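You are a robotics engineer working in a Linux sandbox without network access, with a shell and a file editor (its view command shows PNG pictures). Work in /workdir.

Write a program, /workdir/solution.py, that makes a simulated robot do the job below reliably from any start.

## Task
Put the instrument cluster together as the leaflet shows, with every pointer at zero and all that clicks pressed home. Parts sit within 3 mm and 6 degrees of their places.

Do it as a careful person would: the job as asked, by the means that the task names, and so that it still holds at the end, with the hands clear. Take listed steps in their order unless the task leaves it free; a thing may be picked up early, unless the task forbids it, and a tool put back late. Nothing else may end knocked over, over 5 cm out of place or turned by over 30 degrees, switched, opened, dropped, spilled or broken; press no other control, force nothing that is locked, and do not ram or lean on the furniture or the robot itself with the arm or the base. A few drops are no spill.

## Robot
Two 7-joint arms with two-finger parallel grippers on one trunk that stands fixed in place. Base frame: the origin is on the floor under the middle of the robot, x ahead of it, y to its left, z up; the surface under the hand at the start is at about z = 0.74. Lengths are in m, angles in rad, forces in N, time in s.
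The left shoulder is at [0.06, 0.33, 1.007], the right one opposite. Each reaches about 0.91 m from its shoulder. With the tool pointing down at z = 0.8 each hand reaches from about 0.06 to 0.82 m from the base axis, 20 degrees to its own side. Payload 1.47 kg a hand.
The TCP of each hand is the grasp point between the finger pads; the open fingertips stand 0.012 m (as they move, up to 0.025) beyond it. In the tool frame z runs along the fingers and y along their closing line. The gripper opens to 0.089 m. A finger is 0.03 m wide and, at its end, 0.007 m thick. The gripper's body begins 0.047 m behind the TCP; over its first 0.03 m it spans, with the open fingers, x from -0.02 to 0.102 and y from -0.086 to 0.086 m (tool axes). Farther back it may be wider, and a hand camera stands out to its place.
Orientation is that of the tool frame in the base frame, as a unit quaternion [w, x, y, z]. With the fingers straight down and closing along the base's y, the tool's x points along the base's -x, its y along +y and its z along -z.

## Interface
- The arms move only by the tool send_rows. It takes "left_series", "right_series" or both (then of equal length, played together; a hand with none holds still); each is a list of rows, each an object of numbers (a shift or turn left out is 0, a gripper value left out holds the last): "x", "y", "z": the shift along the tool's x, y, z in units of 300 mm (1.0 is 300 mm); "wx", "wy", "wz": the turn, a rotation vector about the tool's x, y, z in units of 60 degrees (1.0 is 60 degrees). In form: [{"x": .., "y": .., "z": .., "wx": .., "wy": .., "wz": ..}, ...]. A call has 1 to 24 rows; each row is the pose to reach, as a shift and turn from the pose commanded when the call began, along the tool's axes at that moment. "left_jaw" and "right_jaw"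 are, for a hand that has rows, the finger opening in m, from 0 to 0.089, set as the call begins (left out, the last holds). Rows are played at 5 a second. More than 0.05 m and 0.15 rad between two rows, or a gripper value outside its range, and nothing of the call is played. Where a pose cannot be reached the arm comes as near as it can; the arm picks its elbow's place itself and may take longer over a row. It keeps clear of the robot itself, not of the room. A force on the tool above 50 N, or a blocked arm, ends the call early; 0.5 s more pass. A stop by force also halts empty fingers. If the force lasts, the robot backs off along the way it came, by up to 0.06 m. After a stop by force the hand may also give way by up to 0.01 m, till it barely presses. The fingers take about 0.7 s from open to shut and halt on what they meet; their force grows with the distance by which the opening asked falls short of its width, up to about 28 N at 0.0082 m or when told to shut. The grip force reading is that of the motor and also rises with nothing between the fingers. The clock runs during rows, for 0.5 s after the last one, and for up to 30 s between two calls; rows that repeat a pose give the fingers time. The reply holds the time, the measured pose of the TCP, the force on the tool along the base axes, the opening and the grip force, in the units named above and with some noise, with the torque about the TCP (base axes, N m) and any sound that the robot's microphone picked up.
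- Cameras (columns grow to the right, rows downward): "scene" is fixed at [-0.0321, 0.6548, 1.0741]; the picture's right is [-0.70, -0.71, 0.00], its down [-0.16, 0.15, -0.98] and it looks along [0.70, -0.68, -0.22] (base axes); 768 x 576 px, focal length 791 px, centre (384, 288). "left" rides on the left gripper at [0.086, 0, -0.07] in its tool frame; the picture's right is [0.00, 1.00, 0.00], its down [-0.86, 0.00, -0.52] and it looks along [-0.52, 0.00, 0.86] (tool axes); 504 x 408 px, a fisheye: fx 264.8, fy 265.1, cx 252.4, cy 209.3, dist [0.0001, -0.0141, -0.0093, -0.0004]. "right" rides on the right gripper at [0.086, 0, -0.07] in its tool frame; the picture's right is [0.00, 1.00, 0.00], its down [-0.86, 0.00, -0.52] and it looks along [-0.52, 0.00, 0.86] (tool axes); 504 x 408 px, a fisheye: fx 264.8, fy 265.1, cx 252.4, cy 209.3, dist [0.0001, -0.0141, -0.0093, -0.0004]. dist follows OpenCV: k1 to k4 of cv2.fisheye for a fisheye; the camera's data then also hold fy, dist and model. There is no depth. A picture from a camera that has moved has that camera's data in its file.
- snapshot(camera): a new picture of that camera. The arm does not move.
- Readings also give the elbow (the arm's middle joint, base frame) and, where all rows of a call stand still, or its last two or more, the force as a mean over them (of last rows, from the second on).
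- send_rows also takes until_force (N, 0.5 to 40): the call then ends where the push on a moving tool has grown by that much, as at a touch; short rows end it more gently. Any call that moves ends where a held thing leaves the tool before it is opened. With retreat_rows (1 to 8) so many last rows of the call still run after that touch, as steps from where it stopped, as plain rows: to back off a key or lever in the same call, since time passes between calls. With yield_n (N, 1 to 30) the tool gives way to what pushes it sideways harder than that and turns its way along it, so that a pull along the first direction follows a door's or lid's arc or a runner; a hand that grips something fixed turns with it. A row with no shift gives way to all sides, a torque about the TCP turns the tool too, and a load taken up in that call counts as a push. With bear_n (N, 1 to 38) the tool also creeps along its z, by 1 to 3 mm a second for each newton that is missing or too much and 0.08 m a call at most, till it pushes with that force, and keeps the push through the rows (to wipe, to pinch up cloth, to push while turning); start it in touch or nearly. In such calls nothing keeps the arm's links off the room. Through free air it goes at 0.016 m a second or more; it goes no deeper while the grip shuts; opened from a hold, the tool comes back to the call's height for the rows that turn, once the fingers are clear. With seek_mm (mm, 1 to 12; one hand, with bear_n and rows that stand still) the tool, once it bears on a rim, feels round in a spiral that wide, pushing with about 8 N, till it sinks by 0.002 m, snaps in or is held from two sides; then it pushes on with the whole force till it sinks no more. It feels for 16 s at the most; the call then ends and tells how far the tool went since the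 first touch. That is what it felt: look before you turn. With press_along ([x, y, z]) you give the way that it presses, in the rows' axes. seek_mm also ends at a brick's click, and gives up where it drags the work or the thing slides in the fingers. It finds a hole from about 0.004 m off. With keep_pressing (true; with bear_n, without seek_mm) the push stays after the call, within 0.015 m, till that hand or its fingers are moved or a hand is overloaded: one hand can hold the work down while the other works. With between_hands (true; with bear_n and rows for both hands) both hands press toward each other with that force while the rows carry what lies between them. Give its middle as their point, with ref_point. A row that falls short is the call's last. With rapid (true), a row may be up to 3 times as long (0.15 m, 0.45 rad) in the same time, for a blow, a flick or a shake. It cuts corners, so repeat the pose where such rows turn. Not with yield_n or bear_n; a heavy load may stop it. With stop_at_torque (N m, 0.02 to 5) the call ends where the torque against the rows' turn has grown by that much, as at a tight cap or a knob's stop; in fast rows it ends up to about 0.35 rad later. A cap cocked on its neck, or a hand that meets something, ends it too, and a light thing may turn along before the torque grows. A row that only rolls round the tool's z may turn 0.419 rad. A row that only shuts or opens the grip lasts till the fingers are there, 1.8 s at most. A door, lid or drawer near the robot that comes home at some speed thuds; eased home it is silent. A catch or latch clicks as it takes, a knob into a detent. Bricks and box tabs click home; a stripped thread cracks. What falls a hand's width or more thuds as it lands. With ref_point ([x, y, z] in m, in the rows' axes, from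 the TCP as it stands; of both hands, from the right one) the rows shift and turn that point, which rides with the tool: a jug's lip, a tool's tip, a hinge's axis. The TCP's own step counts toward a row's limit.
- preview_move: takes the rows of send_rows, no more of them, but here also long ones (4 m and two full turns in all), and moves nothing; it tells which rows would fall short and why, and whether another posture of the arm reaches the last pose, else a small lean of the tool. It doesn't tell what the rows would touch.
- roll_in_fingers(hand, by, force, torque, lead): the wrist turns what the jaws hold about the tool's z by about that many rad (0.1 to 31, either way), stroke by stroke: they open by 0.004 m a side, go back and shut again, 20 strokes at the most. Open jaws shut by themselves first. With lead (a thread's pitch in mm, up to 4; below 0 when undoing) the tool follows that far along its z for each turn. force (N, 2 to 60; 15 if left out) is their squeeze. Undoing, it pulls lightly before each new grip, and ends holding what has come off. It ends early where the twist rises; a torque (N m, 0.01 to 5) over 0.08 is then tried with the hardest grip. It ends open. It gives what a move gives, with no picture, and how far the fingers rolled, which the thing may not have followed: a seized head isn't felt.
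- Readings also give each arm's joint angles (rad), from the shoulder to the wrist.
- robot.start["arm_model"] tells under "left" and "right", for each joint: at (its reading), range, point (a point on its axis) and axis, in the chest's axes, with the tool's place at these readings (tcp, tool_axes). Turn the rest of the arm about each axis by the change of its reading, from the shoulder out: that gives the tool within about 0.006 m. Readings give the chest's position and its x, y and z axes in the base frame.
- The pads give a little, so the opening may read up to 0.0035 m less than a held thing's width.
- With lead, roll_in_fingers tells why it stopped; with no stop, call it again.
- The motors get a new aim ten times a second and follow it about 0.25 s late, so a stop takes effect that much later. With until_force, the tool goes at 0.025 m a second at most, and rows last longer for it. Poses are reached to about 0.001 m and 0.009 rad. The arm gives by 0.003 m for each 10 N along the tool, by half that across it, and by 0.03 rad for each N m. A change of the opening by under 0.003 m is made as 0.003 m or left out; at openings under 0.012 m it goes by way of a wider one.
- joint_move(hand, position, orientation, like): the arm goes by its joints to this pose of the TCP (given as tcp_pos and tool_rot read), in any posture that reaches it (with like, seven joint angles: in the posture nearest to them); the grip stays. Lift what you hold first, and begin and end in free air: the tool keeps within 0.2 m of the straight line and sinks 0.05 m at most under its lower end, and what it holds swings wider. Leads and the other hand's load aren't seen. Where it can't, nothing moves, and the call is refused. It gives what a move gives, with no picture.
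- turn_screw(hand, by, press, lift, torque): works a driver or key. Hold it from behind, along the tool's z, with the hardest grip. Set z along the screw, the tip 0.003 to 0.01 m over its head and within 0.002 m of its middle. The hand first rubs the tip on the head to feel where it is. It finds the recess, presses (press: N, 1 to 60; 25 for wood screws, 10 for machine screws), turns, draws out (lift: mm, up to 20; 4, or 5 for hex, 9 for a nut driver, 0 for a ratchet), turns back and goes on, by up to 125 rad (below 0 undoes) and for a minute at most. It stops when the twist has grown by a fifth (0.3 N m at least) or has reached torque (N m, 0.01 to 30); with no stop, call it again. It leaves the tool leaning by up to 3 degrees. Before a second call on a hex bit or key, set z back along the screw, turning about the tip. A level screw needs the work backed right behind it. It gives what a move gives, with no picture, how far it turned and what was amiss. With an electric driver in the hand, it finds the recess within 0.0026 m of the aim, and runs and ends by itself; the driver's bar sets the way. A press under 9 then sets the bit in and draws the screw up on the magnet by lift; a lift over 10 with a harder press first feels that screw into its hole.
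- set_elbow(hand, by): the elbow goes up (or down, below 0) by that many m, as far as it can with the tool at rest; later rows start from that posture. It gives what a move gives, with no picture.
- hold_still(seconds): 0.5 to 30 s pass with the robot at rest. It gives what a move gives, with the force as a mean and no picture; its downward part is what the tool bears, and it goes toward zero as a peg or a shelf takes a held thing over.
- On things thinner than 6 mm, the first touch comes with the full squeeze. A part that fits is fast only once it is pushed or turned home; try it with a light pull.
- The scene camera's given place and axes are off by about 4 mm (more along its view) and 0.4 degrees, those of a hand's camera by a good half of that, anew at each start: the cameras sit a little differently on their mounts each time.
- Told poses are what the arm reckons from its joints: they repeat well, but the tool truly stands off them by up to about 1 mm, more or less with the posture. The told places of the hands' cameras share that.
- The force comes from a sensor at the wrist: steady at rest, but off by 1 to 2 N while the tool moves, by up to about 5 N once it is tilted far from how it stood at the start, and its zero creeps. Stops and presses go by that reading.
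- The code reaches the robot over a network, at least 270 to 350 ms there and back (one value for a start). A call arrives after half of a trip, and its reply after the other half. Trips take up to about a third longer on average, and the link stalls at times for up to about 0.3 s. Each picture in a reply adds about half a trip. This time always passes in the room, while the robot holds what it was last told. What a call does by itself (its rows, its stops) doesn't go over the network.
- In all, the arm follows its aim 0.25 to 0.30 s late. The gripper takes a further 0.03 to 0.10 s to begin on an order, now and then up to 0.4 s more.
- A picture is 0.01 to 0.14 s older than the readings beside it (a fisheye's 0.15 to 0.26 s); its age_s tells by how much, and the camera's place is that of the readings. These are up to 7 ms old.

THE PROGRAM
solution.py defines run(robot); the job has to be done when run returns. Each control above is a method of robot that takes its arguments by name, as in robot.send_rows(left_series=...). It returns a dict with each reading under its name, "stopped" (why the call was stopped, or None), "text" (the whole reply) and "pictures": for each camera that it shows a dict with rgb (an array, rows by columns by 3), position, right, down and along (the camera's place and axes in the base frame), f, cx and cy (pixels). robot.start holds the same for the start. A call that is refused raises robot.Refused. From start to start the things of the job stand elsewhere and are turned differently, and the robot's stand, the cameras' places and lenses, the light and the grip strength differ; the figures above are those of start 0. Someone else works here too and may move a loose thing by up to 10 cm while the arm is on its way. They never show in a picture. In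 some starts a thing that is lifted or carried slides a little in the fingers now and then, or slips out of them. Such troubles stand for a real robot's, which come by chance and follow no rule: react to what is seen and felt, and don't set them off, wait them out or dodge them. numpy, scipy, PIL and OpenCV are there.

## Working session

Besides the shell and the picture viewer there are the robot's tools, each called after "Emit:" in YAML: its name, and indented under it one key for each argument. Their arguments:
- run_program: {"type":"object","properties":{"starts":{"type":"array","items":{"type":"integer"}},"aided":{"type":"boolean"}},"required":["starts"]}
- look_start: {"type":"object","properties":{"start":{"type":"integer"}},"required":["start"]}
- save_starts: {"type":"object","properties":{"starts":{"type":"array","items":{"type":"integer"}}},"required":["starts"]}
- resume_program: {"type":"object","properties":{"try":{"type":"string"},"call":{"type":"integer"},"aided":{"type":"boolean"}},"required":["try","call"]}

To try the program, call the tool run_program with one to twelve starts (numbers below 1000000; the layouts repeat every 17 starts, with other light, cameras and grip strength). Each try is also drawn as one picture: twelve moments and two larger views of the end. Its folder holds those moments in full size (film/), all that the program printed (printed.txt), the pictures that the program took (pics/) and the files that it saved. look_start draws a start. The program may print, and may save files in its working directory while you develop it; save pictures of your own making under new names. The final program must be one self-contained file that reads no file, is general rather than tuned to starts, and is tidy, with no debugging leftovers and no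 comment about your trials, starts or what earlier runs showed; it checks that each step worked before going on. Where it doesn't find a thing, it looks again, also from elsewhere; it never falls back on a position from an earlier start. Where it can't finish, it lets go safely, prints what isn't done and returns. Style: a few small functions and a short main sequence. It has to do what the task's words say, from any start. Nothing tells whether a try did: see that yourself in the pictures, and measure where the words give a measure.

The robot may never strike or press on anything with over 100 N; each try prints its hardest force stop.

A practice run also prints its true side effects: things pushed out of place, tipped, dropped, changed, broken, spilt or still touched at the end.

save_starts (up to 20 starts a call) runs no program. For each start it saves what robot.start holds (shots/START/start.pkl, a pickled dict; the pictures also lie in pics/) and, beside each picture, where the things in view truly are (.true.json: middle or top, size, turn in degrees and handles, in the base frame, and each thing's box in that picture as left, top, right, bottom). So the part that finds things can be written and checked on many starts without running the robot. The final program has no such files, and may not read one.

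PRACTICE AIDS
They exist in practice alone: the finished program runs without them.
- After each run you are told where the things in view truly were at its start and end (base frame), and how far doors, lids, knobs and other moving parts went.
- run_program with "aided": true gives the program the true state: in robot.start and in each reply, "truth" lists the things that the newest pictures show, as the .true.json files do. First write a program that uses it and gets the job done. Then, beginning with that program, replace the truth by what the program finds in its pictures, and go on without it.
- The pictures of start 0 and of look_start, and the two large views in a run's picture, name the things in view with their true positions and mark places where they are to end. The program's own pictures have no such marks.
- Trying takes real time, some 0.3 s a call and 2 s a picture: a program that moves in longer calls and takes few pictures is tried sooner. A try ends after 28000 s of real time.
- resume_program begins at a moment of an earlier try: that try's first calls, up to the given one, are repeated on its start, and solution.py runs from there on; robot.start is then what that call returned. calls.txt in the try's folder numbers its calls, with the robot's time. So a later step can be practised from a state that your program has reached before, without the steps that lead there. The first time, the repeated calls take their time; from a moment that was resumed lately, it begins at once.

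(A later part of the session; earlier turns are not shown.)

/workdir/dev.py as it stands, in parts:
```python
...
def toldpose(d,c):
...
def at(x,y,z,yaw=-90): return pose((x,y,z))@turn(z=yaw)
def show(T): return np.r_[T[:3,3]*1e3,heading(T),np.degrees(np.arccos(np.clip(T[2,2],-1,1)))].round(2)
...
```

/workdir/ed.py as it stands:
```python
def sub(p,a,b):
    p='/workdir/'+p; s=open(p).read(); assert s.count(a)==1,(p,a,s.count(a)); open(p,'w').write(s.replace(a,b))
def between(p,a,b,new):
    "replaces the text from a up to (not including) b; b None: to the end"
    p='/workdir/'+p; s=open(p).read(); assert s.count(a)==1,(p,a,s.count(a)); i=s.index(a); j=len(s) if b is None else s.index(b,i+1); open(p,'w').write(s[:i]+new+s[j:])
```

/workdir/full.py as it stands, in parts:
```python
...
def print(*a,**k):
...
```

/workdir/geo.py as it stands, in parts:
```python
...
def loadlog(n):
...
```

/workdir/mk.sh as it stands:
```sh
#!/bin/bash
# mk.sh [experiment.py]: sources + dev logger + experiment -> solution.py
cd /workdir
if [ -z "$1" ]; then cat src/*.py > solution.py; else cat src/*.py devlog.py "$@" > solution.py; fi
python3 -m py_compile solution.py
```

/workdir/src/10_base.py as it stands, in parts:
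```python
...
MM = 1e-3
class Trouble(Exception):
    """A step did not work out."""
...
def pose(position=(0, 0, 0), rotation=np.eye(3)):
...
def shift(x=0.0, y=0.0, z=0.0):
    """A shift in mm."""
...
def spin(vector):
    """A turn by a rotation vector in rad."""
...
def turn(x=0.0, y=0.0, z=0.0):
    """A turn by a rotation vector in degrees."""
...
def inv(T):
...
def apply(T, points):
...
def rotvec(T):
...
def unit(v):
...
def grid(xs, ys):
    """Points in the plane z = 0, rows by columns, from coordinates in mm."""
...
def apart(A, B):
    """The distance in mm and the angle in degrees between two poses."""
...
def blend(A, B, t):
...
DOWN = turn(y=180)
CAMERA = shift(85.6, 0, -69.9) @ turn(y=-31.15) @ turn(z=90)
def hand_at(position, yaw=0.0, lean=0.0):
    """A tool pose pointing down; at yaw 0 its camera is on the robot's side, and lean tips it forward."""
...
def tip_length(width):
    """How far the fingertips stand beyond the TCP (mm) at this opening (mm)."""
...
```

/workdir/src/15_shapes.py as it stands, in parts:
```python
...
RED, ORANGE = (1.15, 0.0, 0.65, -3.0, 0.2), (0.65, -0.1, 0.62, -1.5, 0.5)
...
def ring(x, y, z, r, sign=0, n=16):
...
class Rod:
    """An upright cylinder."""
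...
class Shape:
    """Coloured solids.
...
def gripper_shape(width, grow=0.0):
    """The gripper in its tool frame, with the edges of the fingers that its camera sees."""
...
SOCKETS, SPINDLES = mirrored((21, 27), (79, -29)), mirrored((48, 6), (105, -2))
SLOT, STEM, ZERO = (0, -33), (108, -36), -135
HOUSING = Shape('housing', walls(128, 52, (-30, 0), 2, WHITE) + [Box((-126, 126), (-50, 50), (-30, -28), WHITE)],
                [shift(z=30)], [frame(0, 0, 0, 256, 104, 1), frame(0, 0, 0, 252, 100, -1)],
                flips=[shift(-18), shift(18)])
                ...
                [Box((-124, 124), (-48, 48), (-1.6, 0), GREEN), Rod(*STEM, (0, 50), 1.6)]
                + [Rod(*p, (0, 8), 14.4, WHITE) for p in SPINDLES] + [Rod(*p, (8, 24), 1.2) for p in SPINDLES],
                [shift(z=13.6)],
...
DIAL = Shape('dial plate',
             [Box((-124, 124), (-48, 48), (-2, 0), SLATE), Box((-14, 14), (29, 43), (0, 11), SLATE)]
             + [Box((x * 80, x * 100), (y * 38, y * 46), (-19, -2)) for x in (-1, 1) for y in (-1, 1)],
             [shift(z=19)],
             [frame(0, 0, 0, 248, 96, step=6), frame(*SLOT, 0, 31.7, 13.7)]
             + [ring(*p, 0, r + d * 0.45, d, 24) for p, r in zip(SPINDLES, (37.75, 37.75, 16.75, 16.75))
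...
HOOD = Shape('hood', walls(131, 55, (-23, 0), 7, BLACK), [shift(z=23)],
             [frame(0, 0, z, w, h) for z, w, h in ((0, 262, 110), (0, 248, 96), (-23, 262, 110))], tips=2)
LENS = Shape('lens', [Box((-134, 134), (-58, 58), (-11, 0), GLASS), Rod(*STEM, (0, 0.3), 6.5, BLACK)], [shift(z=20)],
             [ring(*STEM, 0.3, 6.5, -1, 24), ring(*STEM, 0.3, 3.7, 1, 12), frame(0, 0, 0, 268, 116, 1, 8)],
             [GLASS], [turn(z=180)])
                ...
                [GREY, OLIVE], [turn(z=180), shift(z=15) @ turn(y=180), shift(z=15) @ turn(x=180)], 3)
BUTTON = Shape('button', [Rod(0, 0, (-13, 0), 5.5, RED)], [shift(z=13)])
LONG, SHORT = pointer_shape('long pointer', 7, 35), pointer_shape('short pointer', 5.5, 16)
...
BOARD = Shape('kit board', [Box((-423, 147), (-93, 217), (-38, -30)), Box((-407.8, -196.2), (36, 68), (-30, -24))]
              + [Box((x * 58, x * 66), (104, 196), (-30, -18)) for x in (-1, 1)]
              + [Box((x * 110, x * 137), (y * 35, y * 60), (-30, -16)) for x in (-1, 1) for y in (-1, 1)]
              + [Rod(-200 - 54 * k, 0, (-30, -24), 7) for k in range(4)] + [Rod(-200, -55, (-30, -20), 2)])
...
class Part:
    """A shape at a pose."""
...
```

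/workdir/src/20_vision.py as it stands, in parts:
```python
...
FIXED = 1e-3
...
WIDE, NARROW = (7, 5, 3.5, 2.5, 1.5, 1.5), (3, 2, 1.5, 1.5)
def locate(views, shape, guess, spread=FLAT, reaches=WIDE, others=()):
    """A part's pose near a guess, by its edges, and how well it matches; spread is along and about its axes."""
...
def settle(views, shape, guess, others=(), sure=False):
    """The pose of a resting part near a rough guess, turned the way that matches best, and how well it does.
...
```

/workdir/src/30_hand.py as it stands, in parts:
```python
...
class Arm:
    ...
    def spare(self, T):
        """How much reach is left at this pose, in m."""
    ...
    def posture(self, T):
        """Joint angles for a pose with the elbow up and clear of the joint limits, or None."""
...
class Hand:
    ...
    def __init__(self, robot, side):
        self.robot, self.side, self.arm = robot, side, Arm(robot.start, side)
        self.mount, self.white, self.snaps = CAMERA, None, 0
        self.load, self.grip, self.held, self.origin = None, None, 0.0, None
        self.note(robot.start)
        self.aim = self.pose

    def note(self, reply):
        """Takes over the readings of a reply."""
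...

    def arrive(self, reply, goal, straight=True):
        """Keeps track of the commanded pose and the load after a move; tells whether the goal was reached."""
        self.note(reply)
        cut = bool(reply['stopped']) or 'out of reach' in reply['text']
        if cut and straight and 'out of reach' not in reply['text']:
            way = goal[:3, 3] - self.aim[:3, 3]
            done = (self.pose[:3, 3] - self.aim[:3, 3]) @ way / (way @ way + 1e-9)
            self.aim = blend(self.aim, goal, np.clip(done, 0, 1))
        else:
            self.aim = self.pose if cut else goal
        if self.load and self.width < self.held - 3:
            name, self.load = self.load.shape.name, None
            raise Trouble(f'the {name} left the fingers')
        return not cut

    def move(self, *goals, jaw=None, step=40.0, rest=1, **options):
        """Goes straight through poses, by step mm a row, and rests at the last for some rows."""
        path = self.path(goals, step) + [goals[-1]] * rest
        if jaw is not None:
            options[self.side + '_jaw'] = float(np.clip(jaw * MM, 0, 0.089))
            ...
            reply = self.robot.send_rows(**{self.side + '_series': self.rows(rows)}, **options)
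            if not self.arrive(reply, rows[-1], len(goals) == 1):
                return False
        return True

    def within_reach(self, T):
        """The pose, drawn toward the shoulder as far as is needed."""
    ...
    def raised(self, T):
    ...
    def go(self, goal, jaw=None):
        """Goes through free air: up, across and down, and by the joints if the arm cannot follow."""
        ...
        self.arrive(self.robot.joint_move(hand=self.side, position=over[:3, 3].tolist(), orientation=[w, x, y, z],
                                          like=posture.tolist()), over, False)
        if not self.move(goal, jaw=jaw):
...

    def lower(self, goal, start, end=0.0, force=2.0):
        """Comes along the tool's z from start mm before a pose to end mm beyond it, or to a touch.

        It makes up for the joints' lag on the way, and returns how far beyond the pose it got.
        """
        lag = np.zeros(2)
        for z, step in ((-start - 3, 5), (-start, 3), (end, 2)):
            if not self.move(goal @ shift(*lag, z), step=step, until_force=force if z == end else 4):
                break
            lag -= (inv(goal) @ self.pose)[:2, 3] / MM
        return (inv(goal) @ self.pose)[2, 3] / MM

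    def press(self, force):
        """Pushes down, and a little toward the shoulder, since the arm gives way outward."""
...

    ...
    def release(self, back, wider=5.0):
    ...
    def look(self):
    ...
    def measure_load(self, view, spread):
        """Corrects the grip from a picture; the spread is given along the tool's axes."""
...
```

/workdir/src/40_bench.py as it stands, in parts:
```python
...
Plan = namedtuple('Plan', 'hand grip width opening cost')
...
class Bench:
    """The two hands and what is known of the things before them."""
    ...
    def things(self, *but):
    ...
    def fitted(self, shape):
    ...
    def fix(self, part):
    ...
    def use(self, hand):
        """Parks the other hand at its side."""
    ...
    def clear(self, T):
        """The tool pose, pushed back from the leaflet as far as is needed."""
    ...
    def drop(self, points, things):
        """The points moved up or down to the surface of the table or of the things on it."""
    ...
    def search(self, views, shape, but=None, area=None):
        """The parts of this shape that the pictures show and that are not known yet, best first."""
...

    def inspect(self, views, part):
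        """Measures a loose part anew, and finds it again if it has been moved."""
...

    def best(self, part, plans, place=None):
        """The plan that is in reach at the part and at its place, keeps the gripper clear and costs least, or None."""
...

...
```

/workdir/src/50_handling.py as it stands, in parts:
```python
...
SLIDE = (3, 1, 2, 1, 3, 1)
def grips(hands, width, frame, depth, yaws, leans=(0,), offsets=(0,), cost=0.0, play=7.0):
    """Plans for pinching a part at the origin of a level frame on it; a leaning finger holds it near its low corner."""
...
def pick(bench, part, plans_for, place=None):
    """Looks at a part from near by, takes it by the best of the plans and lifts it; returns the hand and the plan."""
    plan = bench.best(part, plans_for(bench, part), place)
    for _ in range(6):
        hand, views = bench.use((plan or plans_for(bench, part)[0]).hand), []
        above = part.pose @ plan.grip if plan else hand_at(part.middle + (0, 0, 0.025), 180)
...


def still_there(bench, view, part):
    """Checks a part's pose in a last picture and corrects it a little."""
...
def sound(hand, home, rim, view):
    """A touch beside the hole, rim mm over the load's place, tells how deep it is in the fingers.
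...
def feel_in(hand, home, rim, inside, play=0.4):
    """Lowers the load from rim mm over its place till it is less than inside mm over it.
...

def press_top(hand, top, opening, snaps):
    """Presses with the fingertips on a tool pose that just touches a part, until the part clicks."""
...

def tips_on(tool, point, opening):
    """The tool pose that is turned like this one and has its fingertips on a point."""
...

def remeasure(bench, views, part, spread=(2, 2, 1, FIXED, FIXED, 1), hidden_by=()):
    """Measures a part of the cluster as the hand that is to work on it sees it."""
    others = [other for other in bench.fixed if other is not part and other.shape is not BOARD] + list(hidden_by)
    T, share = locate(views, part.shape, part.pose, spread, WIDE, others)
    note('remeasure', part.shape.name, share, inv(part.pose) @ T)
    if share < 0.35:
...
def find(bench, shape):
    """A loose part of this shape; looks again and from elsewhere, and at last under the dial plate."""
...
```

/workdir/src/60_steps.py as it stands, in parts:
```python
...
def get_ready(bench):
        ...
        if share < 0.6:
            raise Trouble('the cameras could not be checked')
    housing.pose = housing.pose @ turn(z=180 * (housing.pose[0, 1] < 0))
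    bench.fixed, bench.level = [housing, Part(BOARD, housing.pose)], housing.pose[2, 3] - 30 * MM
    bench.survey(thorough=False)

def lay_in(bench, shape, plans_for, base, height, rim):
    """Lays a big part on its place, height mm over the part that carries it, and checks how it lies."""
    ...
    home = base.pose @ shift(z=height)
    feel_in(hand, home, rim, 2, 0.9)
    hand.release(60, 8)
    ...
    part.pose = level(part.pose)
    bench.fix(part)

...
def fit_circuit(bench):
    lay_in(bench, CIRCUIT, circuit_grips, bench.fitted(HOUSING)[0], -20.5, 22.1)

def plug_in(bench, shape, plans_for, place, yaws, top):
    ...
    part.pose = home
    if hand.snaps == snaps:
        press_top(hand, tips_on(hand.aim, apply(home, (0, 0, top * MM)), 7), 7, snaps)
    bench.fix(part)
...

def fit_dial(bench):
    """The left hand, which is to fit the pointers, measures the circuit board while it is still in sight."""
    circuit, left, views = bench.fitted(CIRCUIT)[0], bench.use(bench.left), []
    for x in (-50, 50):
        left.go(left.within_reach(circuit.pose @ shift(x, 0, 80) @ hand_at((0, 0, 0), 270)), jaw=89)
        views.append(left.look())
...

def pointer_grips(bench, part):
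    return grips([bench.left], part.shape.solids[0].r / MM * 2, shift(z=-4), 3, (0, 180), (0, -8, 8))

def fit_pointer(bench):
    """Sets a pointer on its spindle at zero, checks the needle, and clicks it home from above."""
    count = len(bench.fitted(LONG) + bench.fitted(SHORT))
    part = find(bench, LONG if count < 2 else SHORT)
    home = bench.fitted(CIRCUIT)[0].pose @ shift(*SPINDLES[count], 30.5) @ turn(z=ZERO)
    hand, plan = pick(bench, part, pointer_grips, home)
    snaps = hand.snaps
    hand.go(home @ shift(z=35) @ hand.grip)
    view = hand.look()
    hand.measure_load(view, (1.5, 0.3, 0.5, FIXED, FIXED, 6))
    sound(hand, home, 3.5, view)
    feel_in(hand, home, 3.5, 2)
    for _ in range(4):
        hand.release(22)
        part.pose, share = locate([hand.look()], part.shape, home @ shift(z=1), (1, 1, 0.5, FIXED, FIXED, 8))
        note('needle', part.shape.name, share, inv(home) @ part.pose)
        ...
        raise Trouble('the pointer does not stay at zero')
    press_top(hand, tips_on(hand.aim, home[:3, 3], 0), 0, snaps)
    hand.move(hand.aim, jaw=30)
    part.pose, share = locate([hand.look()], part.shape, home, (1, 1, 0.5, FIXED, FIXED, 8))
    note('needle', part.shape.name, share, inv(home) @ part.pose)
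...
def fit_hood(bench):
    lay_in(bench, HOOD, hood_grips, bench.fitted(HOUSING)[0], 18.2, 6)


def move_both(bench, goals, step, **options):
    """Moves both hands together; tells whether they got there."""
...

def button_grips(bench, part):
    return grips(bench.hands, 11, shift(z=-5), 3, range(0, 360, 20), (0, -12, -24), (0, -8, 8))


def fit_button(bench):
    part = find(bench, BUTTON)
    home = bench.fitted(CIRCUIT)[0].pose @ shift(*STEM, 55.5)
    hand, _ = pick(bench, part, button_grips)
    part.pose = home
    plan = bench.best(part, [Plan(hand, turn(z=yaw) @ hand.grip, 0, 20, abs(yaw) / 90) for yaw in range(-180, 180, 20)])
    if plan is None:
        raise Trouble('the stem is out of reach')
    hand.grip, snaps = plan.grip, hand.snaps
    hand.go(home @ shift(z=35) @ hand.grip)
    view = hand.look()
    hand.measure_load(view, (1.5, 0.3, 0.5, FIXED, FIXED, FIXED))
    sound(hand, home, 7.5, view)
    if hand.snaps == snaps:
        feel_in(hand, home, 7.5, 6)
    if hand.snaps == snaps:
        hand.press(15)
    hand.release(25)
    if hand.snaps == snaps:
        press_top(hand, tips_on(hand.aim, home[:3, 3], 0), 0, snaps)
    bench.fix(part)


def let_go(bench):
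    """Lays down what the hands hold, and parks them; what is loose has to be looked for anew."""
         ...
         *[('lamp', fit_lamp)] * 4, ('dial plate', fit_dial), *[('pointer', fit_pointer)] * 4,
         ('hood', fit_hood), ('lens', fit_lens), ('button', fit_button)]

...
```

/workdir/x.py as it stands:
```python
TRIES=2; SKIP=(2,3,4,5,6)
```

```bash
cd /workdir && cat > t25.py <<'E'
from dev import *
import sys
r=sys.argv[1]; side=sys.argv[2]; aim=None; out=[]
for i,name,kw,d in loadlog(r):
    if side+'_tcp_pos' not in d: continue
    P=toldpose(d,side)
    if aim is None: aim=P; continue
    if name=='joint_move' and kw['hand']==side:
        w,x,y,z=kw['orientation']; aim=pose(kw['position'],Rotation.from_quat([x,y,z,w]).as_matrix()); tag='J'
    elif side+'_series' in kw:
        q=kw[side+'_series'][-1]; g=aim@pose(np.array([q['x'],q['y'],q['z']])*.3,spin(np.array([q['wx'],q['wy'],q['wz']])*np.pi/3)[:3,:3]); tag='%3.0f'%apart(aim,g)[0]
        if 'out of reach' in d['text']: aim=P; tag+='R'
        elif d['stopped']:
            way=g[:3,3]-aim[:3,3]; aim=blend(aim,g,np.clip((P[:3,3]-aim[:3,3])@way/(way@way+1e-9),0,1)); tag+='S'
        else: aim=g
    else: continue
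    if tag=='J' or 'R' in tag or float(tag.strip('S'))>60: out.append('%d %s %s %s'%(i,tag,((P-aim)[:3,3]*1e3).round(1),np.degrees(rotvec(P@inv(aim))).round(1)))
for k in range(0,len(out),2): print('%-62s'%out[k],*out[k+1:k+2])
E
python3 t25.py 23:7 right | head -30; python3 t25.py 23:7 left | head -40
```

```text
1 321 [-0.5 -0.4  0.1] [ 0.1 -0.  -0.1]                        11 435 [ 0.1  0.2 -0.7] [-0.2 -0.   0.2]
15 325 [-0.2 -0.2 -0.1] [-0.   0.2  0. ]                       17 230 [ 0.2 -0.3  0.1] [-0.1 -0.   0.1]
19 251 [-0.  -0.3 -0.5] [-0.1 -0.   0.1]                       31 497 [-0.1 -0.6  0.1] [-0.3  0.2  0. ]
34  79 [-0.  -0.3  0.6] [-0.1 -0.  -0. ]                       36  88 [-0.5 -0.6 -0.2] [0.  0.2 0. ]
43  68 [ 0.5 -0.4  0.4] [ 0.2  0.2 -0. ]                       45 156 [ 0.1 -0.5 -0.2] [0.2 0.  0.1]
55 463 [-0.5 -0.7  0. ] [-0.  -0.3 -0. ]                       235 140 [-0.7  0.   0.8] [-0.3  0.1 -0.3]
237  80 [-1.   0.1  0.4] [-0.3  0.3 -0.3]                      239  92 [-0.8 -0.   0.4] [-0.4  0.  -0.4]
246  71 [-1.1  0.   0.4] [-0.3  0.1  0. ]                      248 439 [ 0.3  0.4 -0.8] [-0.2  0.2 -0.4]
258 394 [-0.4 -1.2  0.5] [-0.1  0.3 -0.4]                      260  80 [-1.3 -1.3  1. ] [-0.1  0.3 -0.3]
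262  67 [-1.2 -1.   1.7] [-0.1  0.1 -0.2]                      273 360 [-0.4 -1.2  0.1] [-0.6  0.  -0.2]
285 160 [-0.2  0.2  0.1] [-0.2  0.2 -0.1]                      295 429 [-1.5 -1.  -0.1] [-0.2 -0.1 -0.2]
296 100 [-1.1 -0.2  0.1] [-0.3 -0.1 -0.3]                      298 230 [-1.1 -0.7 -0.3] [-0.3 -0.1 -0.3]
300 251 [-0.8 -0.1 -0.2] [-0.2 -0.1 -0.3]                      312 100 [-1.  -0.5  0.1] [-0.3 -0.1 -0.3]
314 230 [-0.7 -1.  -0. ] [-0.3 -0.1 -0.3]                      316 201 [-0.2 -1.1 -0.6] [-0.3 -0.1 -0.3]
318 184 [-0.3 -0.6 -0.6] [-0.2 -0.1 -0.3]                      320 130 [-0.4 -0.1 -0.8] [-0.2 -0.  -0.3]
322 309 [-1.3 -1.   0.1] [-0.2 -0.  -0.3]                      340 100 [-1.1 -0.3 -0.2] [-0.3 -0.  -0.3]
342 230 [-0.5 -0.8 -0.7] [-0.3 -0.  -0.3]                      344 201 [-0.8 -0.9 -0.7] [-0.3 -0.  -0.3]
346 184 [ 0.  -0.1 -0.4] [-0.2 -0.  -0.3]                      348 130 [-0.3  0.3 -0.7] [-0.2 -0.  -0.3]
350 309 [-1.1 -0.6  0.1] [-0.2 -0.  -0.3]                     
3 275 [ 0.7 -0.6  0.5] [-0.2 -0.  -0.1]                        6 116 [-0.   0.6  0.3] [ 0.  -0.1 -0. ]
10 574 [0.4 0.  0.4] [ 0.  -0.3 -0.2]                          20 227 [ 0.  -0.8  0.4] [-0.1 -0.1 -0. ]
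22 130 [ 0.7 -0.2  0.4] [-0.1 -0.1 -0. ]                       24 130 [ 0.2 -0.2  0.7] [-0.2 -0.1 -0. ]
26 252 [0.3 0.1 0.6] [-0.1 -0.1 -0. ]                          28 230 [0.6 0.5 0.1] [ 0.  -0.1 -0. ]
30 474 [-0.1  0.1  0.3] [-0.1 -0.1 -0. ]                       57 544 [ 0.5 -0.1  1.9] [-0.1 -0.2  0.2]
59 100 [ 0.  -0.1  1.3] [ 0.  -0.2  0.2]                       61 553 [0.3 0.7 0.9] [ 0.1 -0.1 -0. ]
63  80 [ 0.8 -0.   0.9] [ 0.1 -0.2 -0. ]                       65  94 [ 0.4 -0.   0.9] [-0.1 -0.2 -0.1]
72  65 [ 0.9 -0.   0.8] [-0.  -0.1 -0.1]                       74 416 [0.3 0.3 0.7] [-0.2 -0.1  0.2]
84 388 [ 0.1 -0.3 -0.5] [ 0.  -0.3 -0. ]                       86  80 [ 0.6 -0.3 -0.7] [ 0.1 -0.4 -0.1]
88  91 [ 1.1 -0.4 -0.9] [ 0.  -0.3 -0.2]                       95 262 [ 0.4 -0.1 -0.6] [-0.2 -0.3 -0.1]
142 231 [ 0.1 -0.2 -0.7] [-0.2 -0.3  0.1]                      144  80 [ 0.2 -0.2 -1.6] [-0.  -0.4 -0. ]
146  93 [ 0.7 -0.2 -1.2] [-0.  -0.1  0.2]                      153 251 [ 0.1 -0.1 -0.5] [-0.3 -0.1 -0.2]
173 488 [-0.1 -0.  -3.1] [-0.5 -0.2  0.1]                      175  80 [ 0.   0.6 -2.8] [-0.3 -0.1  0.1]
177  92 [ 0.1 -0.1 -3. ] [-0.4  0.  -0.1]                      184 258 [-0.6 -0.1 -1.5] [-0.3 -0.  -0.1]
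203 227 [ 0.   0.3 -1.5] [-0.1  0.  -0.3]                      205  80 [-0.3  0.3 -1.4] [-0.  -0.1 -0.3]
207  92 [ 0.6  0.  -1.2] [-0.1  0.  -0.4]                      214 360 [-1.3 -0.2  0.3] [-0.4 -0.1 -0.2]
234 693 [ -5.1   3.3 -19.2] [-1.4 -1.  -0.1]                   263 787 [-5.3 -0.1  0.2] [-1.2 -1.1 -0.1]
273 356 [-4.6  2.3 -9.8] [-1.4 -1.2  0.1]                      280 240 [-9.5  5.5 -4.4] [-0.9 -1.2  0.4]
281 198R [0. 0. 0.] [0. 0. 0.]                                 283 J [0.1 0.2 0.2] [ 0.1 -0.   0.1]
301 227 [ 0.   0.5 -0.4] [ 0.2 -0.   0. ]                      303 130 [ 0.4  0.6 -0.7] [ 0.1 -0.   0. ]
305 130 [ 0.5  0.9 -0.3] [ 0.1 -0.   0.1]                      307 252 [ 0.5  0.6 -0.4] [ 0.2 -0.   0. ]
309 230 [ 0.8  0.7 -1.1] [ 0.3 -0.   0.1]                      311 474 [-0.1  0.6 -0. ] [ 0.2 -0.1  0. ]
323 227 [ 1.   0.8 -1. ] [ 0.3 -0.   0.2]                      325 130 [ 0.9  0.8 -0.7] [ 0.2 -0.   0. ]
327 130 [ 0.9  0.8 -0.2] [ 0.2 -0.   0. ]                      329 252 [ 1.2  0.6 -0.9] [ 0.2 -0.   0. ]
331 230 [ 0.8  0.6 -0.9] [ 0.3 -0.1  0.1]                      333 114 [ 1.3  0.4 -0.9] [ 0.2 -0.   0. ]
335 269 [ 0.3  0.5 -1. ] [ 0.2 -0.   0. ]                      337 292 [0.7 0.9 0.1] [ 0.1 -0.   0. ]
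339 109 [-0.1 -0.2 -0. ] [-0. -0.  0.]                         351 227 [ 0.4  0.4 -0.8] [ 0.1 -0.   0. ]
353 130 [ 0.7  0.8 -0.9] [ 0.1 -0.   0. ]                      355 130 [ 0.7  0.5 -0.6] [-0. -0.  0.]
357 252 [ 0.8  0.5 -0.5] [ 0.1 -0.   0. ]                      359 230 [ 1.3  0.5 -0.5] [ 0.2 -0.2  0. ]
361 114 [ 1.   0.2 -1.2] [ 0.2 -0.1  0. ]                      363 269 [ 0.9  0.1 -0.5] [ 0.2 -0.1  0. ]
365 292 [ 0.8  1.3 -0. ] [ 0.1 -0.2  0. ]                      369 109 [-0.1  0.4  0.3] [ 0.1 -0.2  0. ]
```

```bash
cd /workdir && python3 - <<'E'
from ed import *
between('src/30_hand.py','    def arrive(','    def move(','''    def arrive(self, reply, goal):
        """Keeps track of the commanded pose and the load after a move; tells whether the goal was reached."""
        self.note(reply)
        self.aim = pose(self.pose[:3, 3], blend(goal, self.pose, 1 if apart(goal, self.pose)[1] > 0.7 else 0.3)[:3, :3])
        if self.load and self.width < self.held - 3:
            name, self.load = self.load.shape.name, None
            raise Trouble(f'the {name} left the fingers')
        return not (reply['stopped'] or 'out of reach' in reply['text'])

''')
sub('src/30_hand.py',"self.arrive(reply, rows[-1], len(goals) == 1)","self.arrive(reply, rows[-1])")
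sub('src/30_hand.py',"like=posture.tolist()), over, False)","like=posture.tolist()), over)")
between('src/30_hand.py','    def lower(','    def press(','''    def lower(self, goal, start, end=0.0, force=2.0):
        """Comes along the tool's z from start mm before a pose to end mm beyond it, or to a touch.

        The two stops on the way take up the joints' play. Returns how far beyond the pose it got.
        """
        for z, step in ((-start - 3, 5), (-start, 3), (end, 2)):
            if not self.move(goal @ shift(z=z), step=step, until_force=force if z == end else 4):
                break
        return (inv(goal) @ self.pose)[2, 3] / MM

''')
sub('src/30_hand.py',"self.mount, self.white, self.snaps = CAMERA, None, 0","self.mount, self.white, self.level, self.snaps = CAMERA, None, None, 0")
sub('src/15_shapes.py',"BUTTON = Shape('button', [Rod(0, 0, (-13, 0), 5.5, RED)], [shift(z=13)])","BUTTON = Shape('button', [Rod(0, 0, (-13, 0), 4.7, RED), Rod(0, 0, (-7.5, -4.5), 5.5, RED)], [shift(z=13)])\nTIP = Shape('spindle', [Rod(0, 0, (-1, 0), 1.2)], marks=[ring(0, 0, 0, 1.2, 1, 12)])")
sub('src/15_shapes.py',"Rod(*p, (8, 24), 1.2)","Rod(*p, (8, 26), 1.2)")
between('src/40_bench.py','    def inspect(','    def best(','''    def look_around(self, hand, tool):
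        """Two pictures of the place where a tool pose works."""
        views = []
        for side in (-40, 40):
            self.use(hand).go(hand.within_reach(self.clear(shift(z=72) @ tool @ shift(-70, side))), jaw=60)
            views.append(hand.look())
        return views

    def inspect(self, views, part):
        """Measures a loose part anew, and finds it again if it has been moved; a small one is set on what bears it."""
        shape, others = part.shape, self.things(part)
        T, quality = settle(views, shape, part.pose, others, sure=True)
        note('inspect', shape.name, quality, T)
        if quality < (0.42 if shape is LENS else 0.52):
            found = self.search(views, shape, part)
            if not found:
                self.phantoms.append(part)
                raise Trouble(f'the {shape.name} is no longer there')
            T = settle(views, shape, found[0].pose, others, sure=True)[0]
        part.pose = T
        ground = self.drop(part.middle + grid(*[np.arange(-4, 5, 2.0)] * 2), others)[..., 2].ravel()
        gap = min(ground + views[0].hand.level - self.level - apply(T, shape.hull)[:, 2].min(), key=abs)
        if abs(gap) < 4 * MM and not shape.big:
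            part.pose = settle(views, shape, pose((0, 0, gap)) @ T, others)[0]

''')
between('src/50_handling.py','        hand, views = bench.use((plan','        plan = bench.best(part, plans_for(bench, part), place)\n        if plan is None','''        hand = (plan or plans_for(bench, part)[0]).hand
        above = part.pose @ plan.grip if plan else hand_at(part.middle + (0, 0, 0.025), 180)
        bench.inspect(bench.look_around(hand, above), part)
''')
between('src/50_handling.py','def press_top(','def tips_on','''def touch(hand, top, opening=0):
    """Feels with the fingertips for a surface at this tool pose; returns how much higher it is (mm)."""
    hand.go(top @ shift(z=-16), jaw=opening)
    height = -hand.lower(top, 9, 5)
    note('top', '', height, top)
    return height


def press_home(hand, snaps):
    """Presses from a touch, harder if need be, until so many clicks have been heard in all; tells whether they were."""
    for force in (22, 32):
        if hand.snaps < snaps:
            hand.press(force)
    hand.move(hand.aim @ shift(z=-40))
    return hand.snaps >= snaps


def click_home(hand, point, opening, snaps):
    """Presses a small part that stands loose on its place, and whose top is to end at a point, till it clicks."""
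    if hand.snaps < snaps and not (-2 < touch(hand, tips_on(hand.aim, point, opening), opening) < 3.5
                                   and press_home(hand, snaps)):
        raise Trouble('there was no click')


''')
between('src/50_handling.py','def remeasure(','    """Measures a part of',"def remeasure(bench, views, part, hidden_by=()):\n")
sub('src/50_handling.py',"T, share = locate(views, part.shape, part.pose, spread, WIDE, others)\n    note('remeasure'","T, share = locate(views, part.shape, part.pose, (2, 2, 1, FIXED, FIXED, 1), WIDE, others)\n    note('remeasure'")
sub('src/50_handling.py',"others = [other for other in bench.fixed if other is not part and other.shape is not BOARD] + list(hidden_by)","others = [other for other in bench.fixed if other is not part and other.shape not in (BOARD, LENS)] + [*hidden_by]")
sub('src/60_steps.py',"            raise Trouble('the cameras could not be checked')\n","            raise Trouble('the cameras could not be checked')\n        hand.level = housing.pose[2, 3] - 30 * MM\n")
sub('src/60_steps.py',"[housing, Part(BOARD, housing.pose)], housing.pose[2, 3] - 30 * MM","[housing, Part(BOARD, housing.pose)], bench.right.level")
between('src/60_steps.py','def lay_in(','    feel_in(hand, home, rim, 2','''def lay_in(bench, shape, plans_for, height, rim):
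    """Lays a big part on its place, height mm over the housing's rim, and checks how it lies."""
    part, housing = find(bench, shape), bench.fitted(HOUSING)[0]
    home = housing.pose @ shift(z=height)
    plan = bench.best(part, plans_for(bench, part), home) or plans_for(bench, part)[0]
    home = remeasure(bench, bench.look_around(plan.hand, home @ plan.grip), housing) @ shift(z=height)
    hand, _ = pick(bench, part, plans_for, home)
    hand.move(hand.raised(hand.aim))
    for over in (48, rim + 8):
        hand.measure_load(hand.look(), SLIDE)
        hand.go(home @ shift(z=over) @ hand.grip)
    hand.measure_load(hand.look(), SLIDE)
''')
sub('src/60_steps.py',"circuit_grips, bench.fitted(HOUSING)[0], -20.5, 22.1)","circuit_grips, -20.5, 22.1)")
sub('src/60_steps.py',"hood_grips, bench.fitted(HOUSING)[0], 18.2, 6)","hood_grips, 18.2, 6)")
between('src/60_steps.py','def fit_dial(','def pointer_grips','''def fit_dial(bench):
    lay_in(bench, DIAL, dial_grips, -1.3, 33)


''')
between('src/60_steps.py',"    if hand.snaps == snaps:\n        press_top(hand, tips_on(hand.aim, apply(home",'    bench.fix(part)',"    click_home(hand, apply(home, (0, 0, top * MM)), 7, snaps + 1)\n")
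between('src/60_steps.py','def fit_pointer(','    for _ in range(4):\n        hand.release(22)','''def fit_pointer(bench):
    """Sets a pointer on its spindle at zero, checks the needle, and clicks it home from above."""
    count, dial = len(bench.fitted(LONG) + bench.fitted(SHORT)), bench.fitted(DIAL)[0]
    part, spindle = find(bench, LONG if count < 2 else SHORT), shift(*SPINDLES[count], 6.8) @ turn(z=ZERO)
    hand, plan = pick(bench, part, pointer_grips, dial.pose @ spindle)
    snaps = hand.snaps
    hand.go(dial.pose @ spindle @ shift(z=40) @ hand.grip)
    view = hand.look()
    hand.measure_load(view, (1.5, 0.3, 0.5, FIXED, FIXED, 1.5))
    tip = remeasure(bench, [view], dial, [part]) @ spindle
    home = locate([view], TIP, tip, (0.3, 0.3, FIXED, FIXED, FIXED, FIXED), NARROW)[0] @ shift(z=4.5)
    note('spindle', '', 0, inv(tip) @ home)
    sound(hand, home, 5.5, view)
    feel_in(hand, home, 5.5, 4)
''')
sub('src/60_steps.py',"    press_top(hand, tips_on(hand.aim, home[:3, 3], 0), 0, snaps)\n    hand.move(hand.aim, jaw=30)\n","    click_home(hand, home[:3, 3], 0, snaps + 1)\n    hand.move(hand.aim, jaw=30)\n")
between('src/60_steps.py','def move_both(','def let_go(','''def button_grips(bench, part):
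    return grips(bench.hands, 11, shift(z=-5), 3, range(0, 360, 20), (0, -12, -24), (0, -8, 8))


def fit_button(bench):
    part, dial = find(bench, BUTTON), bench.fitted(DIAL)[0]
    hand, _ = pick(bench, part, button_grips)
    part.pose = dial.pose @ shift(*STEM, 36.3)
    plan = bench.best(part, [Plan(hand, turn(z=yaw) @ hand.grip, 0, 20, abs(yaw) / 90) for yaw in range(-180, 180, 20)])
    if plan is None:
        raise Trouble('the stem is out of reach')
    hand.grip, snaps = plan.grip, hand.snaps
    hand.go(part.pose @ shift(z=35) @ hand.grip)
    view = hand.look()
    hand.measure_load(view, (1.5, 0.3, 0.5, FIXED, FIXED, FIXED))
    home = remeasure(bench, [view], dial, [part]) @ shift(*STEM, 36.3)
    feel_in(hand, home, 8, 4)
    if hand.snaps == snaps:
        hand.press(15)
    hand.release(25)
    click_home(hand, home[:3, 3], 0, snaps + 1)
    bench.fix(part)


''')
open('src/55_lens.py','w').write('''

# ---------------------------------------------------------------- the lens

CORNERS = (shift(-134, -58), shift(134, 58))
DIAGONAL = unit(np.array([134.0, 58, 0]))


class Cradle:
    """The lens is wider than the fingers open: each hand cradles one of two opposite corners between its fingers."""

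    def __init__(self, bench, places):
        self.hands, tips = bench.hands, tip_length(24)
        left = [turn(z=45) @ shift(12, 0, -depth) @ turn(y=-lean) @ DOWN @ turn(z=180) @ shift(-15, 0, 0.9 - tips)
                for lean, depth in ((20, 5), (26, 4.5), (31, 3))]
        right = [turn(z=225) @ shift(12) @ turn(y=lean) @ DOWN @ shift(15, 0, 8 - tips) for lean in (0, 9, 18)]
        self.holds = []
        for hand, corner, holds in zip(self.hands, CORNERS, (left, right)):
            self.holds += [hold for hold in holds if min(hand.arm.spare(T @ corner @ hold) for T in places) > 0.004][:1]
        if len(self.holds) < 2:
            raise Trouble('the lens is out of reach')

    def around(self, lens, x, y):
        """The tool poses that stand this far (mm) outside the corners of a lens."""
        return [lens @ corner @ shift(sign * x, sign * y) @ hold
                for corner, sign, hold in zip(CORNERS, (-1, 1), self.holds)]

    def move(self, stations, step, **options):
        """Moves both hands together through pairs of poses; tells whether they got there."""
        path = [[hand.aim for hand in self.hands]]
        for goals in stations:
            starts = path[-1]
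            count = int(max(apart(start, goal)[0] for start, goal in zip(starts, goals)) / step) + 1
            path += [[blend(start, goal, (k + 1) / count) for start, goal in zip(starts, goals)] for k in range(count)]
        path = path[1:] + path[-1:]
        for first in range(0, len(path), 24):
            paths = list(zip(*path[first:first + 24]))
            reply = self.hands[0].robot.send_rows(**{hand.side + '_series': hand.rows(rows)
                                                     for hand, rows in zip(self.hands, paths)}, **options)
            if not all([hand.arrive(reply, rows[-1]) for hand, rows in zip(self.hands, paths)]):
                return False
        return True

    def held(self):
        """The pose of the lens between the hands, and how far they stand outside its corners (mm)."""
        return between(*(hand.pose @ inv(hold) for hand, hold in zip(self.hands, self.holds)))

    def squeeze(self):
        return (self.hands[1].force - self.hands[0].force) @ self.held()[0][:3, :3] @ DIAGONAL / 2

    def take(self, lens):
        """Lays the fingers against the long sides first, which turns the lens a little, and then against its ends."""
        turned = lens @ turn(z=-1.8)
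        if not self.move([self.around(lens, 7, 7)], 5, until_force=4):
            raise Trouble('the fingers met something at the lens')
        self.move([self.around(turned, 5, 0)], 1.5, until_force=4)
        self.move([self.around(turned, -5, 0)], 0.7, until_force=2)
        for _ in range(2):
            self.carry(self.held()[0], 1)

    def carry(self, goal, step, **options):
        """Carries the lens in short stretches, and keeps the squeeze at about 5 N."""
        for stretches in range(int(apart(self.held()[0], goal)[0] / 60) + 1, 0, -1):
            (lens, gap), squeeze = self.held(), self.squeeze()
            note('carry', '%.1f' % gap, squeeze, lens)
            if gap < -5:
                raise Trouble('the lens is not between the hands')
            gap += np.clip((squeeze - 5) / 3, -1, 1)
            self.move([self.around(blend(lens, goal, 1 / stretches), *gap * DIAGONAL[:2])], step, **options)

    def shake(self, lens, radius):
        """Pushes the lens, which lies loose on the hood, round in a circle so that it drops over the hood's edge."""
        circle = [lens @ shift(radius * np.cos(a), radius * np.sin(a)) for a in np.radians(range(0, 541, 45))]
        self.move([self.around(lens, 7, 7)], 4, until_force=6)
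        self.move([self.around(T, 1.5, 1.5) for T in (lens, *circle, lens)], 1.7, until_force=8)

    def leave(self):
        lens = self.held()[0]
        self.move([self.around(lens, 8, 8), self.around(lens, 8, 8), self.around(shift(z=55) @ lens, 8, 8)], 6)

    def come(self, lens):
        for hand, goal in zip(self.hands[::-1], self.around(shift(z=30) @ lens, 7, 7)[::-1]):
            hand.go(goal, jaw=24)


def between(a, b):
    """The pose of a lens with its cradled corners at two poses, and how far these lie outside them (mm)."""
    way = (b - a)[:3, 3]
    yaw = np.degrees(np.arctan2(way[1], way[0]) - np.arctan2(DIAGONAL[1], DIAGONAL[0]))
    return pose((a + b)[:3, 3] / 2) @ turn(z=yaw), np.linalg.norm(way) / 2 / MM - np.hypot(134, 58)


def lens_place(bench):
    """Where the lens belongs, each hand measuring the hood for its own corner."""
    hood, corners = bench.fitted(HOOD)[0], []
    for hand, corner in zip(bench.hands, CORNERS):
        views = bench.look_around(hand, hood.pose @ shift(-50 * hand.arm.sense) @ hand_at((0, 0, 0.03), 90))
        corners.append(remeasure(bench, views, hood) @ shift(z=2) @ corner)
    return between(*corners)[0]


def lay_lens(bench):
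    lens, home = find(bench, LENS), lens_place(bench)
    bench.inspect(bench.look_around(bench.right, lens.pose @ hand_at((0.04, 0, 0.02), 270)), lens)
    cradle = Cradle(bench, [lens.pose, home])
    cradle.come(lens.pose)
    if not still_there(bench, bench.right.look(), lens):
        raise Trouble('the lens has been moved')
    cradle.take(lens.pose)
    start = cradle.held()[0]
    for goal, step in ((shift(z=15) @ start, 3), (pose((0, 0, (home - start)[2, 3] + 25 * MM)) @ start, 8),
                       (home @ shift(z=25), 12), (home @ shift(z=18), 3), (home @ shift(z=14), 2)):
        cradle.carry(goal, step)
    cradle.carry(home @ shift(z=-1), 1.5, until_force=2)
    note('lens', 'down', 0, inv(home) @ cradle.held()[0])
    if (cradle.held()[0] - home)[2, 3] > 4.5 * MM:
        cradle.shake(home @ shift(z=8), 4)
    cradle.leave()
    lens.pose = home
    bench.fix(lens)


def click_lens(bench):
    """Presses the lens home once it is felt to have dropped onto its catches."""
    lens, right = bench.fitted(LENS)[0].pose, bench.right
    tool = lens @ hand_at((0, 0, 0), 270)
    for radius in (4.5, 6, 7):
        if touch(bench.use(right), tips_on(tool, lens[:3, 3], 0)) < 4.3:
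            break
        right.move(right.aim @ shift(z=-40))
        cradle = Cradle(bench, [lens])
        cradle.come(lens @ shift(z=8))
        cradle.shake(lens @ shift(z=8), radius)
        cradle.leave()
    else:
        raise Trouble('the lens does not drop over the hood')
    snaps = right.snaps + 2
    for x in (-100, 100, None):
        if press_home(right, snaps):
            return
        if x is not None:
            touch(right, tips_on(tool, apply(lens, (x * MM, 0, 0)), 0))
    raise Trouble('the lens did not click twice')
''')
sub('src/60_steps.py',"('lens', fit_lens), ('button', fit_button)]","('lens', lay_lens), ('catches of the lens', click_lens), ('button', fit_button)]")
E
./mk.sh full.py x.py; python3 - <<'E'
import sys; sys.path.insert(0,'/workdir')
from dev import *
import types
st=pickle.load(open('/workdir/shots/14/start.pkl','rb'))
b=Bench(types.SimpleNamespace(start=st))
for L in (at(.75,-.373,.768,-84),at(.634,-.424,.768,-96),at(.545,-.385,.768)):
    c=Cradle(b,[L,at(.6,0,.8)])
    for h,T in zip(b.hands,c.around(L,0,0)):
        print(show(T),T[:3,2],T[:3,0],h.arm.posture(T),h.arm.spare(T))
        G=gripper_shape(24); P=apply(inv(L)@T,np.vstack([G.solids[2].hull,G.solids[5].hull]))*1e3; print(P[P[:,2]<0].round(1).tolist())
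E
```

```text
[ 667.63 -237.15  778.72  -39.    149.  ] [ 0.4   -0.324 -0.857] [ 0.666 -0.539  0.515] [ 0.758  1.317 -0.     0.7   -0.07   0.586  0.125] 0.006437668084697479
[[-152.2, -59.2, -19.5], [-157.1, -54.2, -19.5], [-133.4, -40.4, -3.5], [-138.3, -35.4, -3.5], [-135.2, -76.2, -19.5], [-130.2, -81.1, -19.5], [-116.4, -57.4, -3.5], [-111.4, -62.3, -3.5]]
[ 819.15 -498.14  789.68  -39.    162.  ] [ 0.24  -0.194 -0.951] [ 0.739 -0.599  0.309] [-0.183  1.189 -0.     0.782 -0.189  0.901  0.596] 0.011254945972399955
[[118.4, 59.4, -7.8], [113.5, 64.4, -7.8], [135.4, 42.4, -7.8], [140.4, 37.5, -7.8]]
[ 582.49 -275.    779.41  -51.    154.  ] [ 0.276 -0.341 -0.899] [ 0.566 -0.698  0.438] [ 0.856  1.154  0.     0.956  0.027  0.578 -0.054] 0.023913434996912786
[[-153.1, -60.1, -18.7], [-158.1, -55.2, -18.7], [-133.4, -40.4, -5.1], [-138.4, -35.5, -5.1], [-136.1, -77.1, -18.7], [-131.2, -82.1, -18.7], [-116.4, -57.4, -5.1], [-111.5, -62.4, -5.1]]
[ 679.56 -565.66  785.92  -51.    180.  ] [-0.  0. -1.] [ 0.629 -0.777 -0.   ] [-0.364  0.87  -0.     1.28  -0.     0.991  0.527] 0.060705420734018634
[[116.7, 57.6, -8.0], [111.7, 62.6, -8.0], [138.6, 79.6, -8.0], [133.6, 84.5, -8.0], [133.6, 40.7, -8.0], [138.6, 35.7, -8.0], [155.6, 62.6, -8.0], [160.5, 57.6, -8.0]]
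[ 479.47 -243.47  781.38  -45.    160.  ] [ 0.242 -0.242 -0.94 ] [ 0.664 -0.664  0.342] [ 0.949  0.834 -0.002  1.486 -0.117  0.479  0.257] 0.0920606534315428
[[-154.0, -61.1, -16.3], [-159.0, -56.1, -16.3], [-133.5, -40.5, -5.7], [-138.4, -35.5, -5.7], [-137.1, -78.0, -16.3], [-132.1, -83.0, -16.3], [-116.5, -57.5, -5.7], [-111.5, -62.4, -5.7]]
[ 605.12 -521.12  785.92  -45.    180.  ] [-0.  0. -1.] [ 0.707 -0.707 -0.   ] [-0.338  0.586 -0.     1.776 -0.     0.779  0.448] 0.14582084615134427
[[116.7, 57.6, -8.0], [111.7, 62.6, -8.0], [138.6, 79.6, -8.0], [133.6, 84.5, -8.0], [133.6, 40.7, -8.0], [138.6, 35.7, -8.0], [155.6, 62.6, -8.0], [160.5, 57.6, -8.0]]
```

```bash
cd /workdir && python3 - <<'E'
from ed import *
sub('src/55_lens.py',"hand_at((0, 0, 0.03), 90))","hand_at((0, 0, 0.03), 270))")
E
./mk.sh full.py x.py
```

```text
(no output)
```

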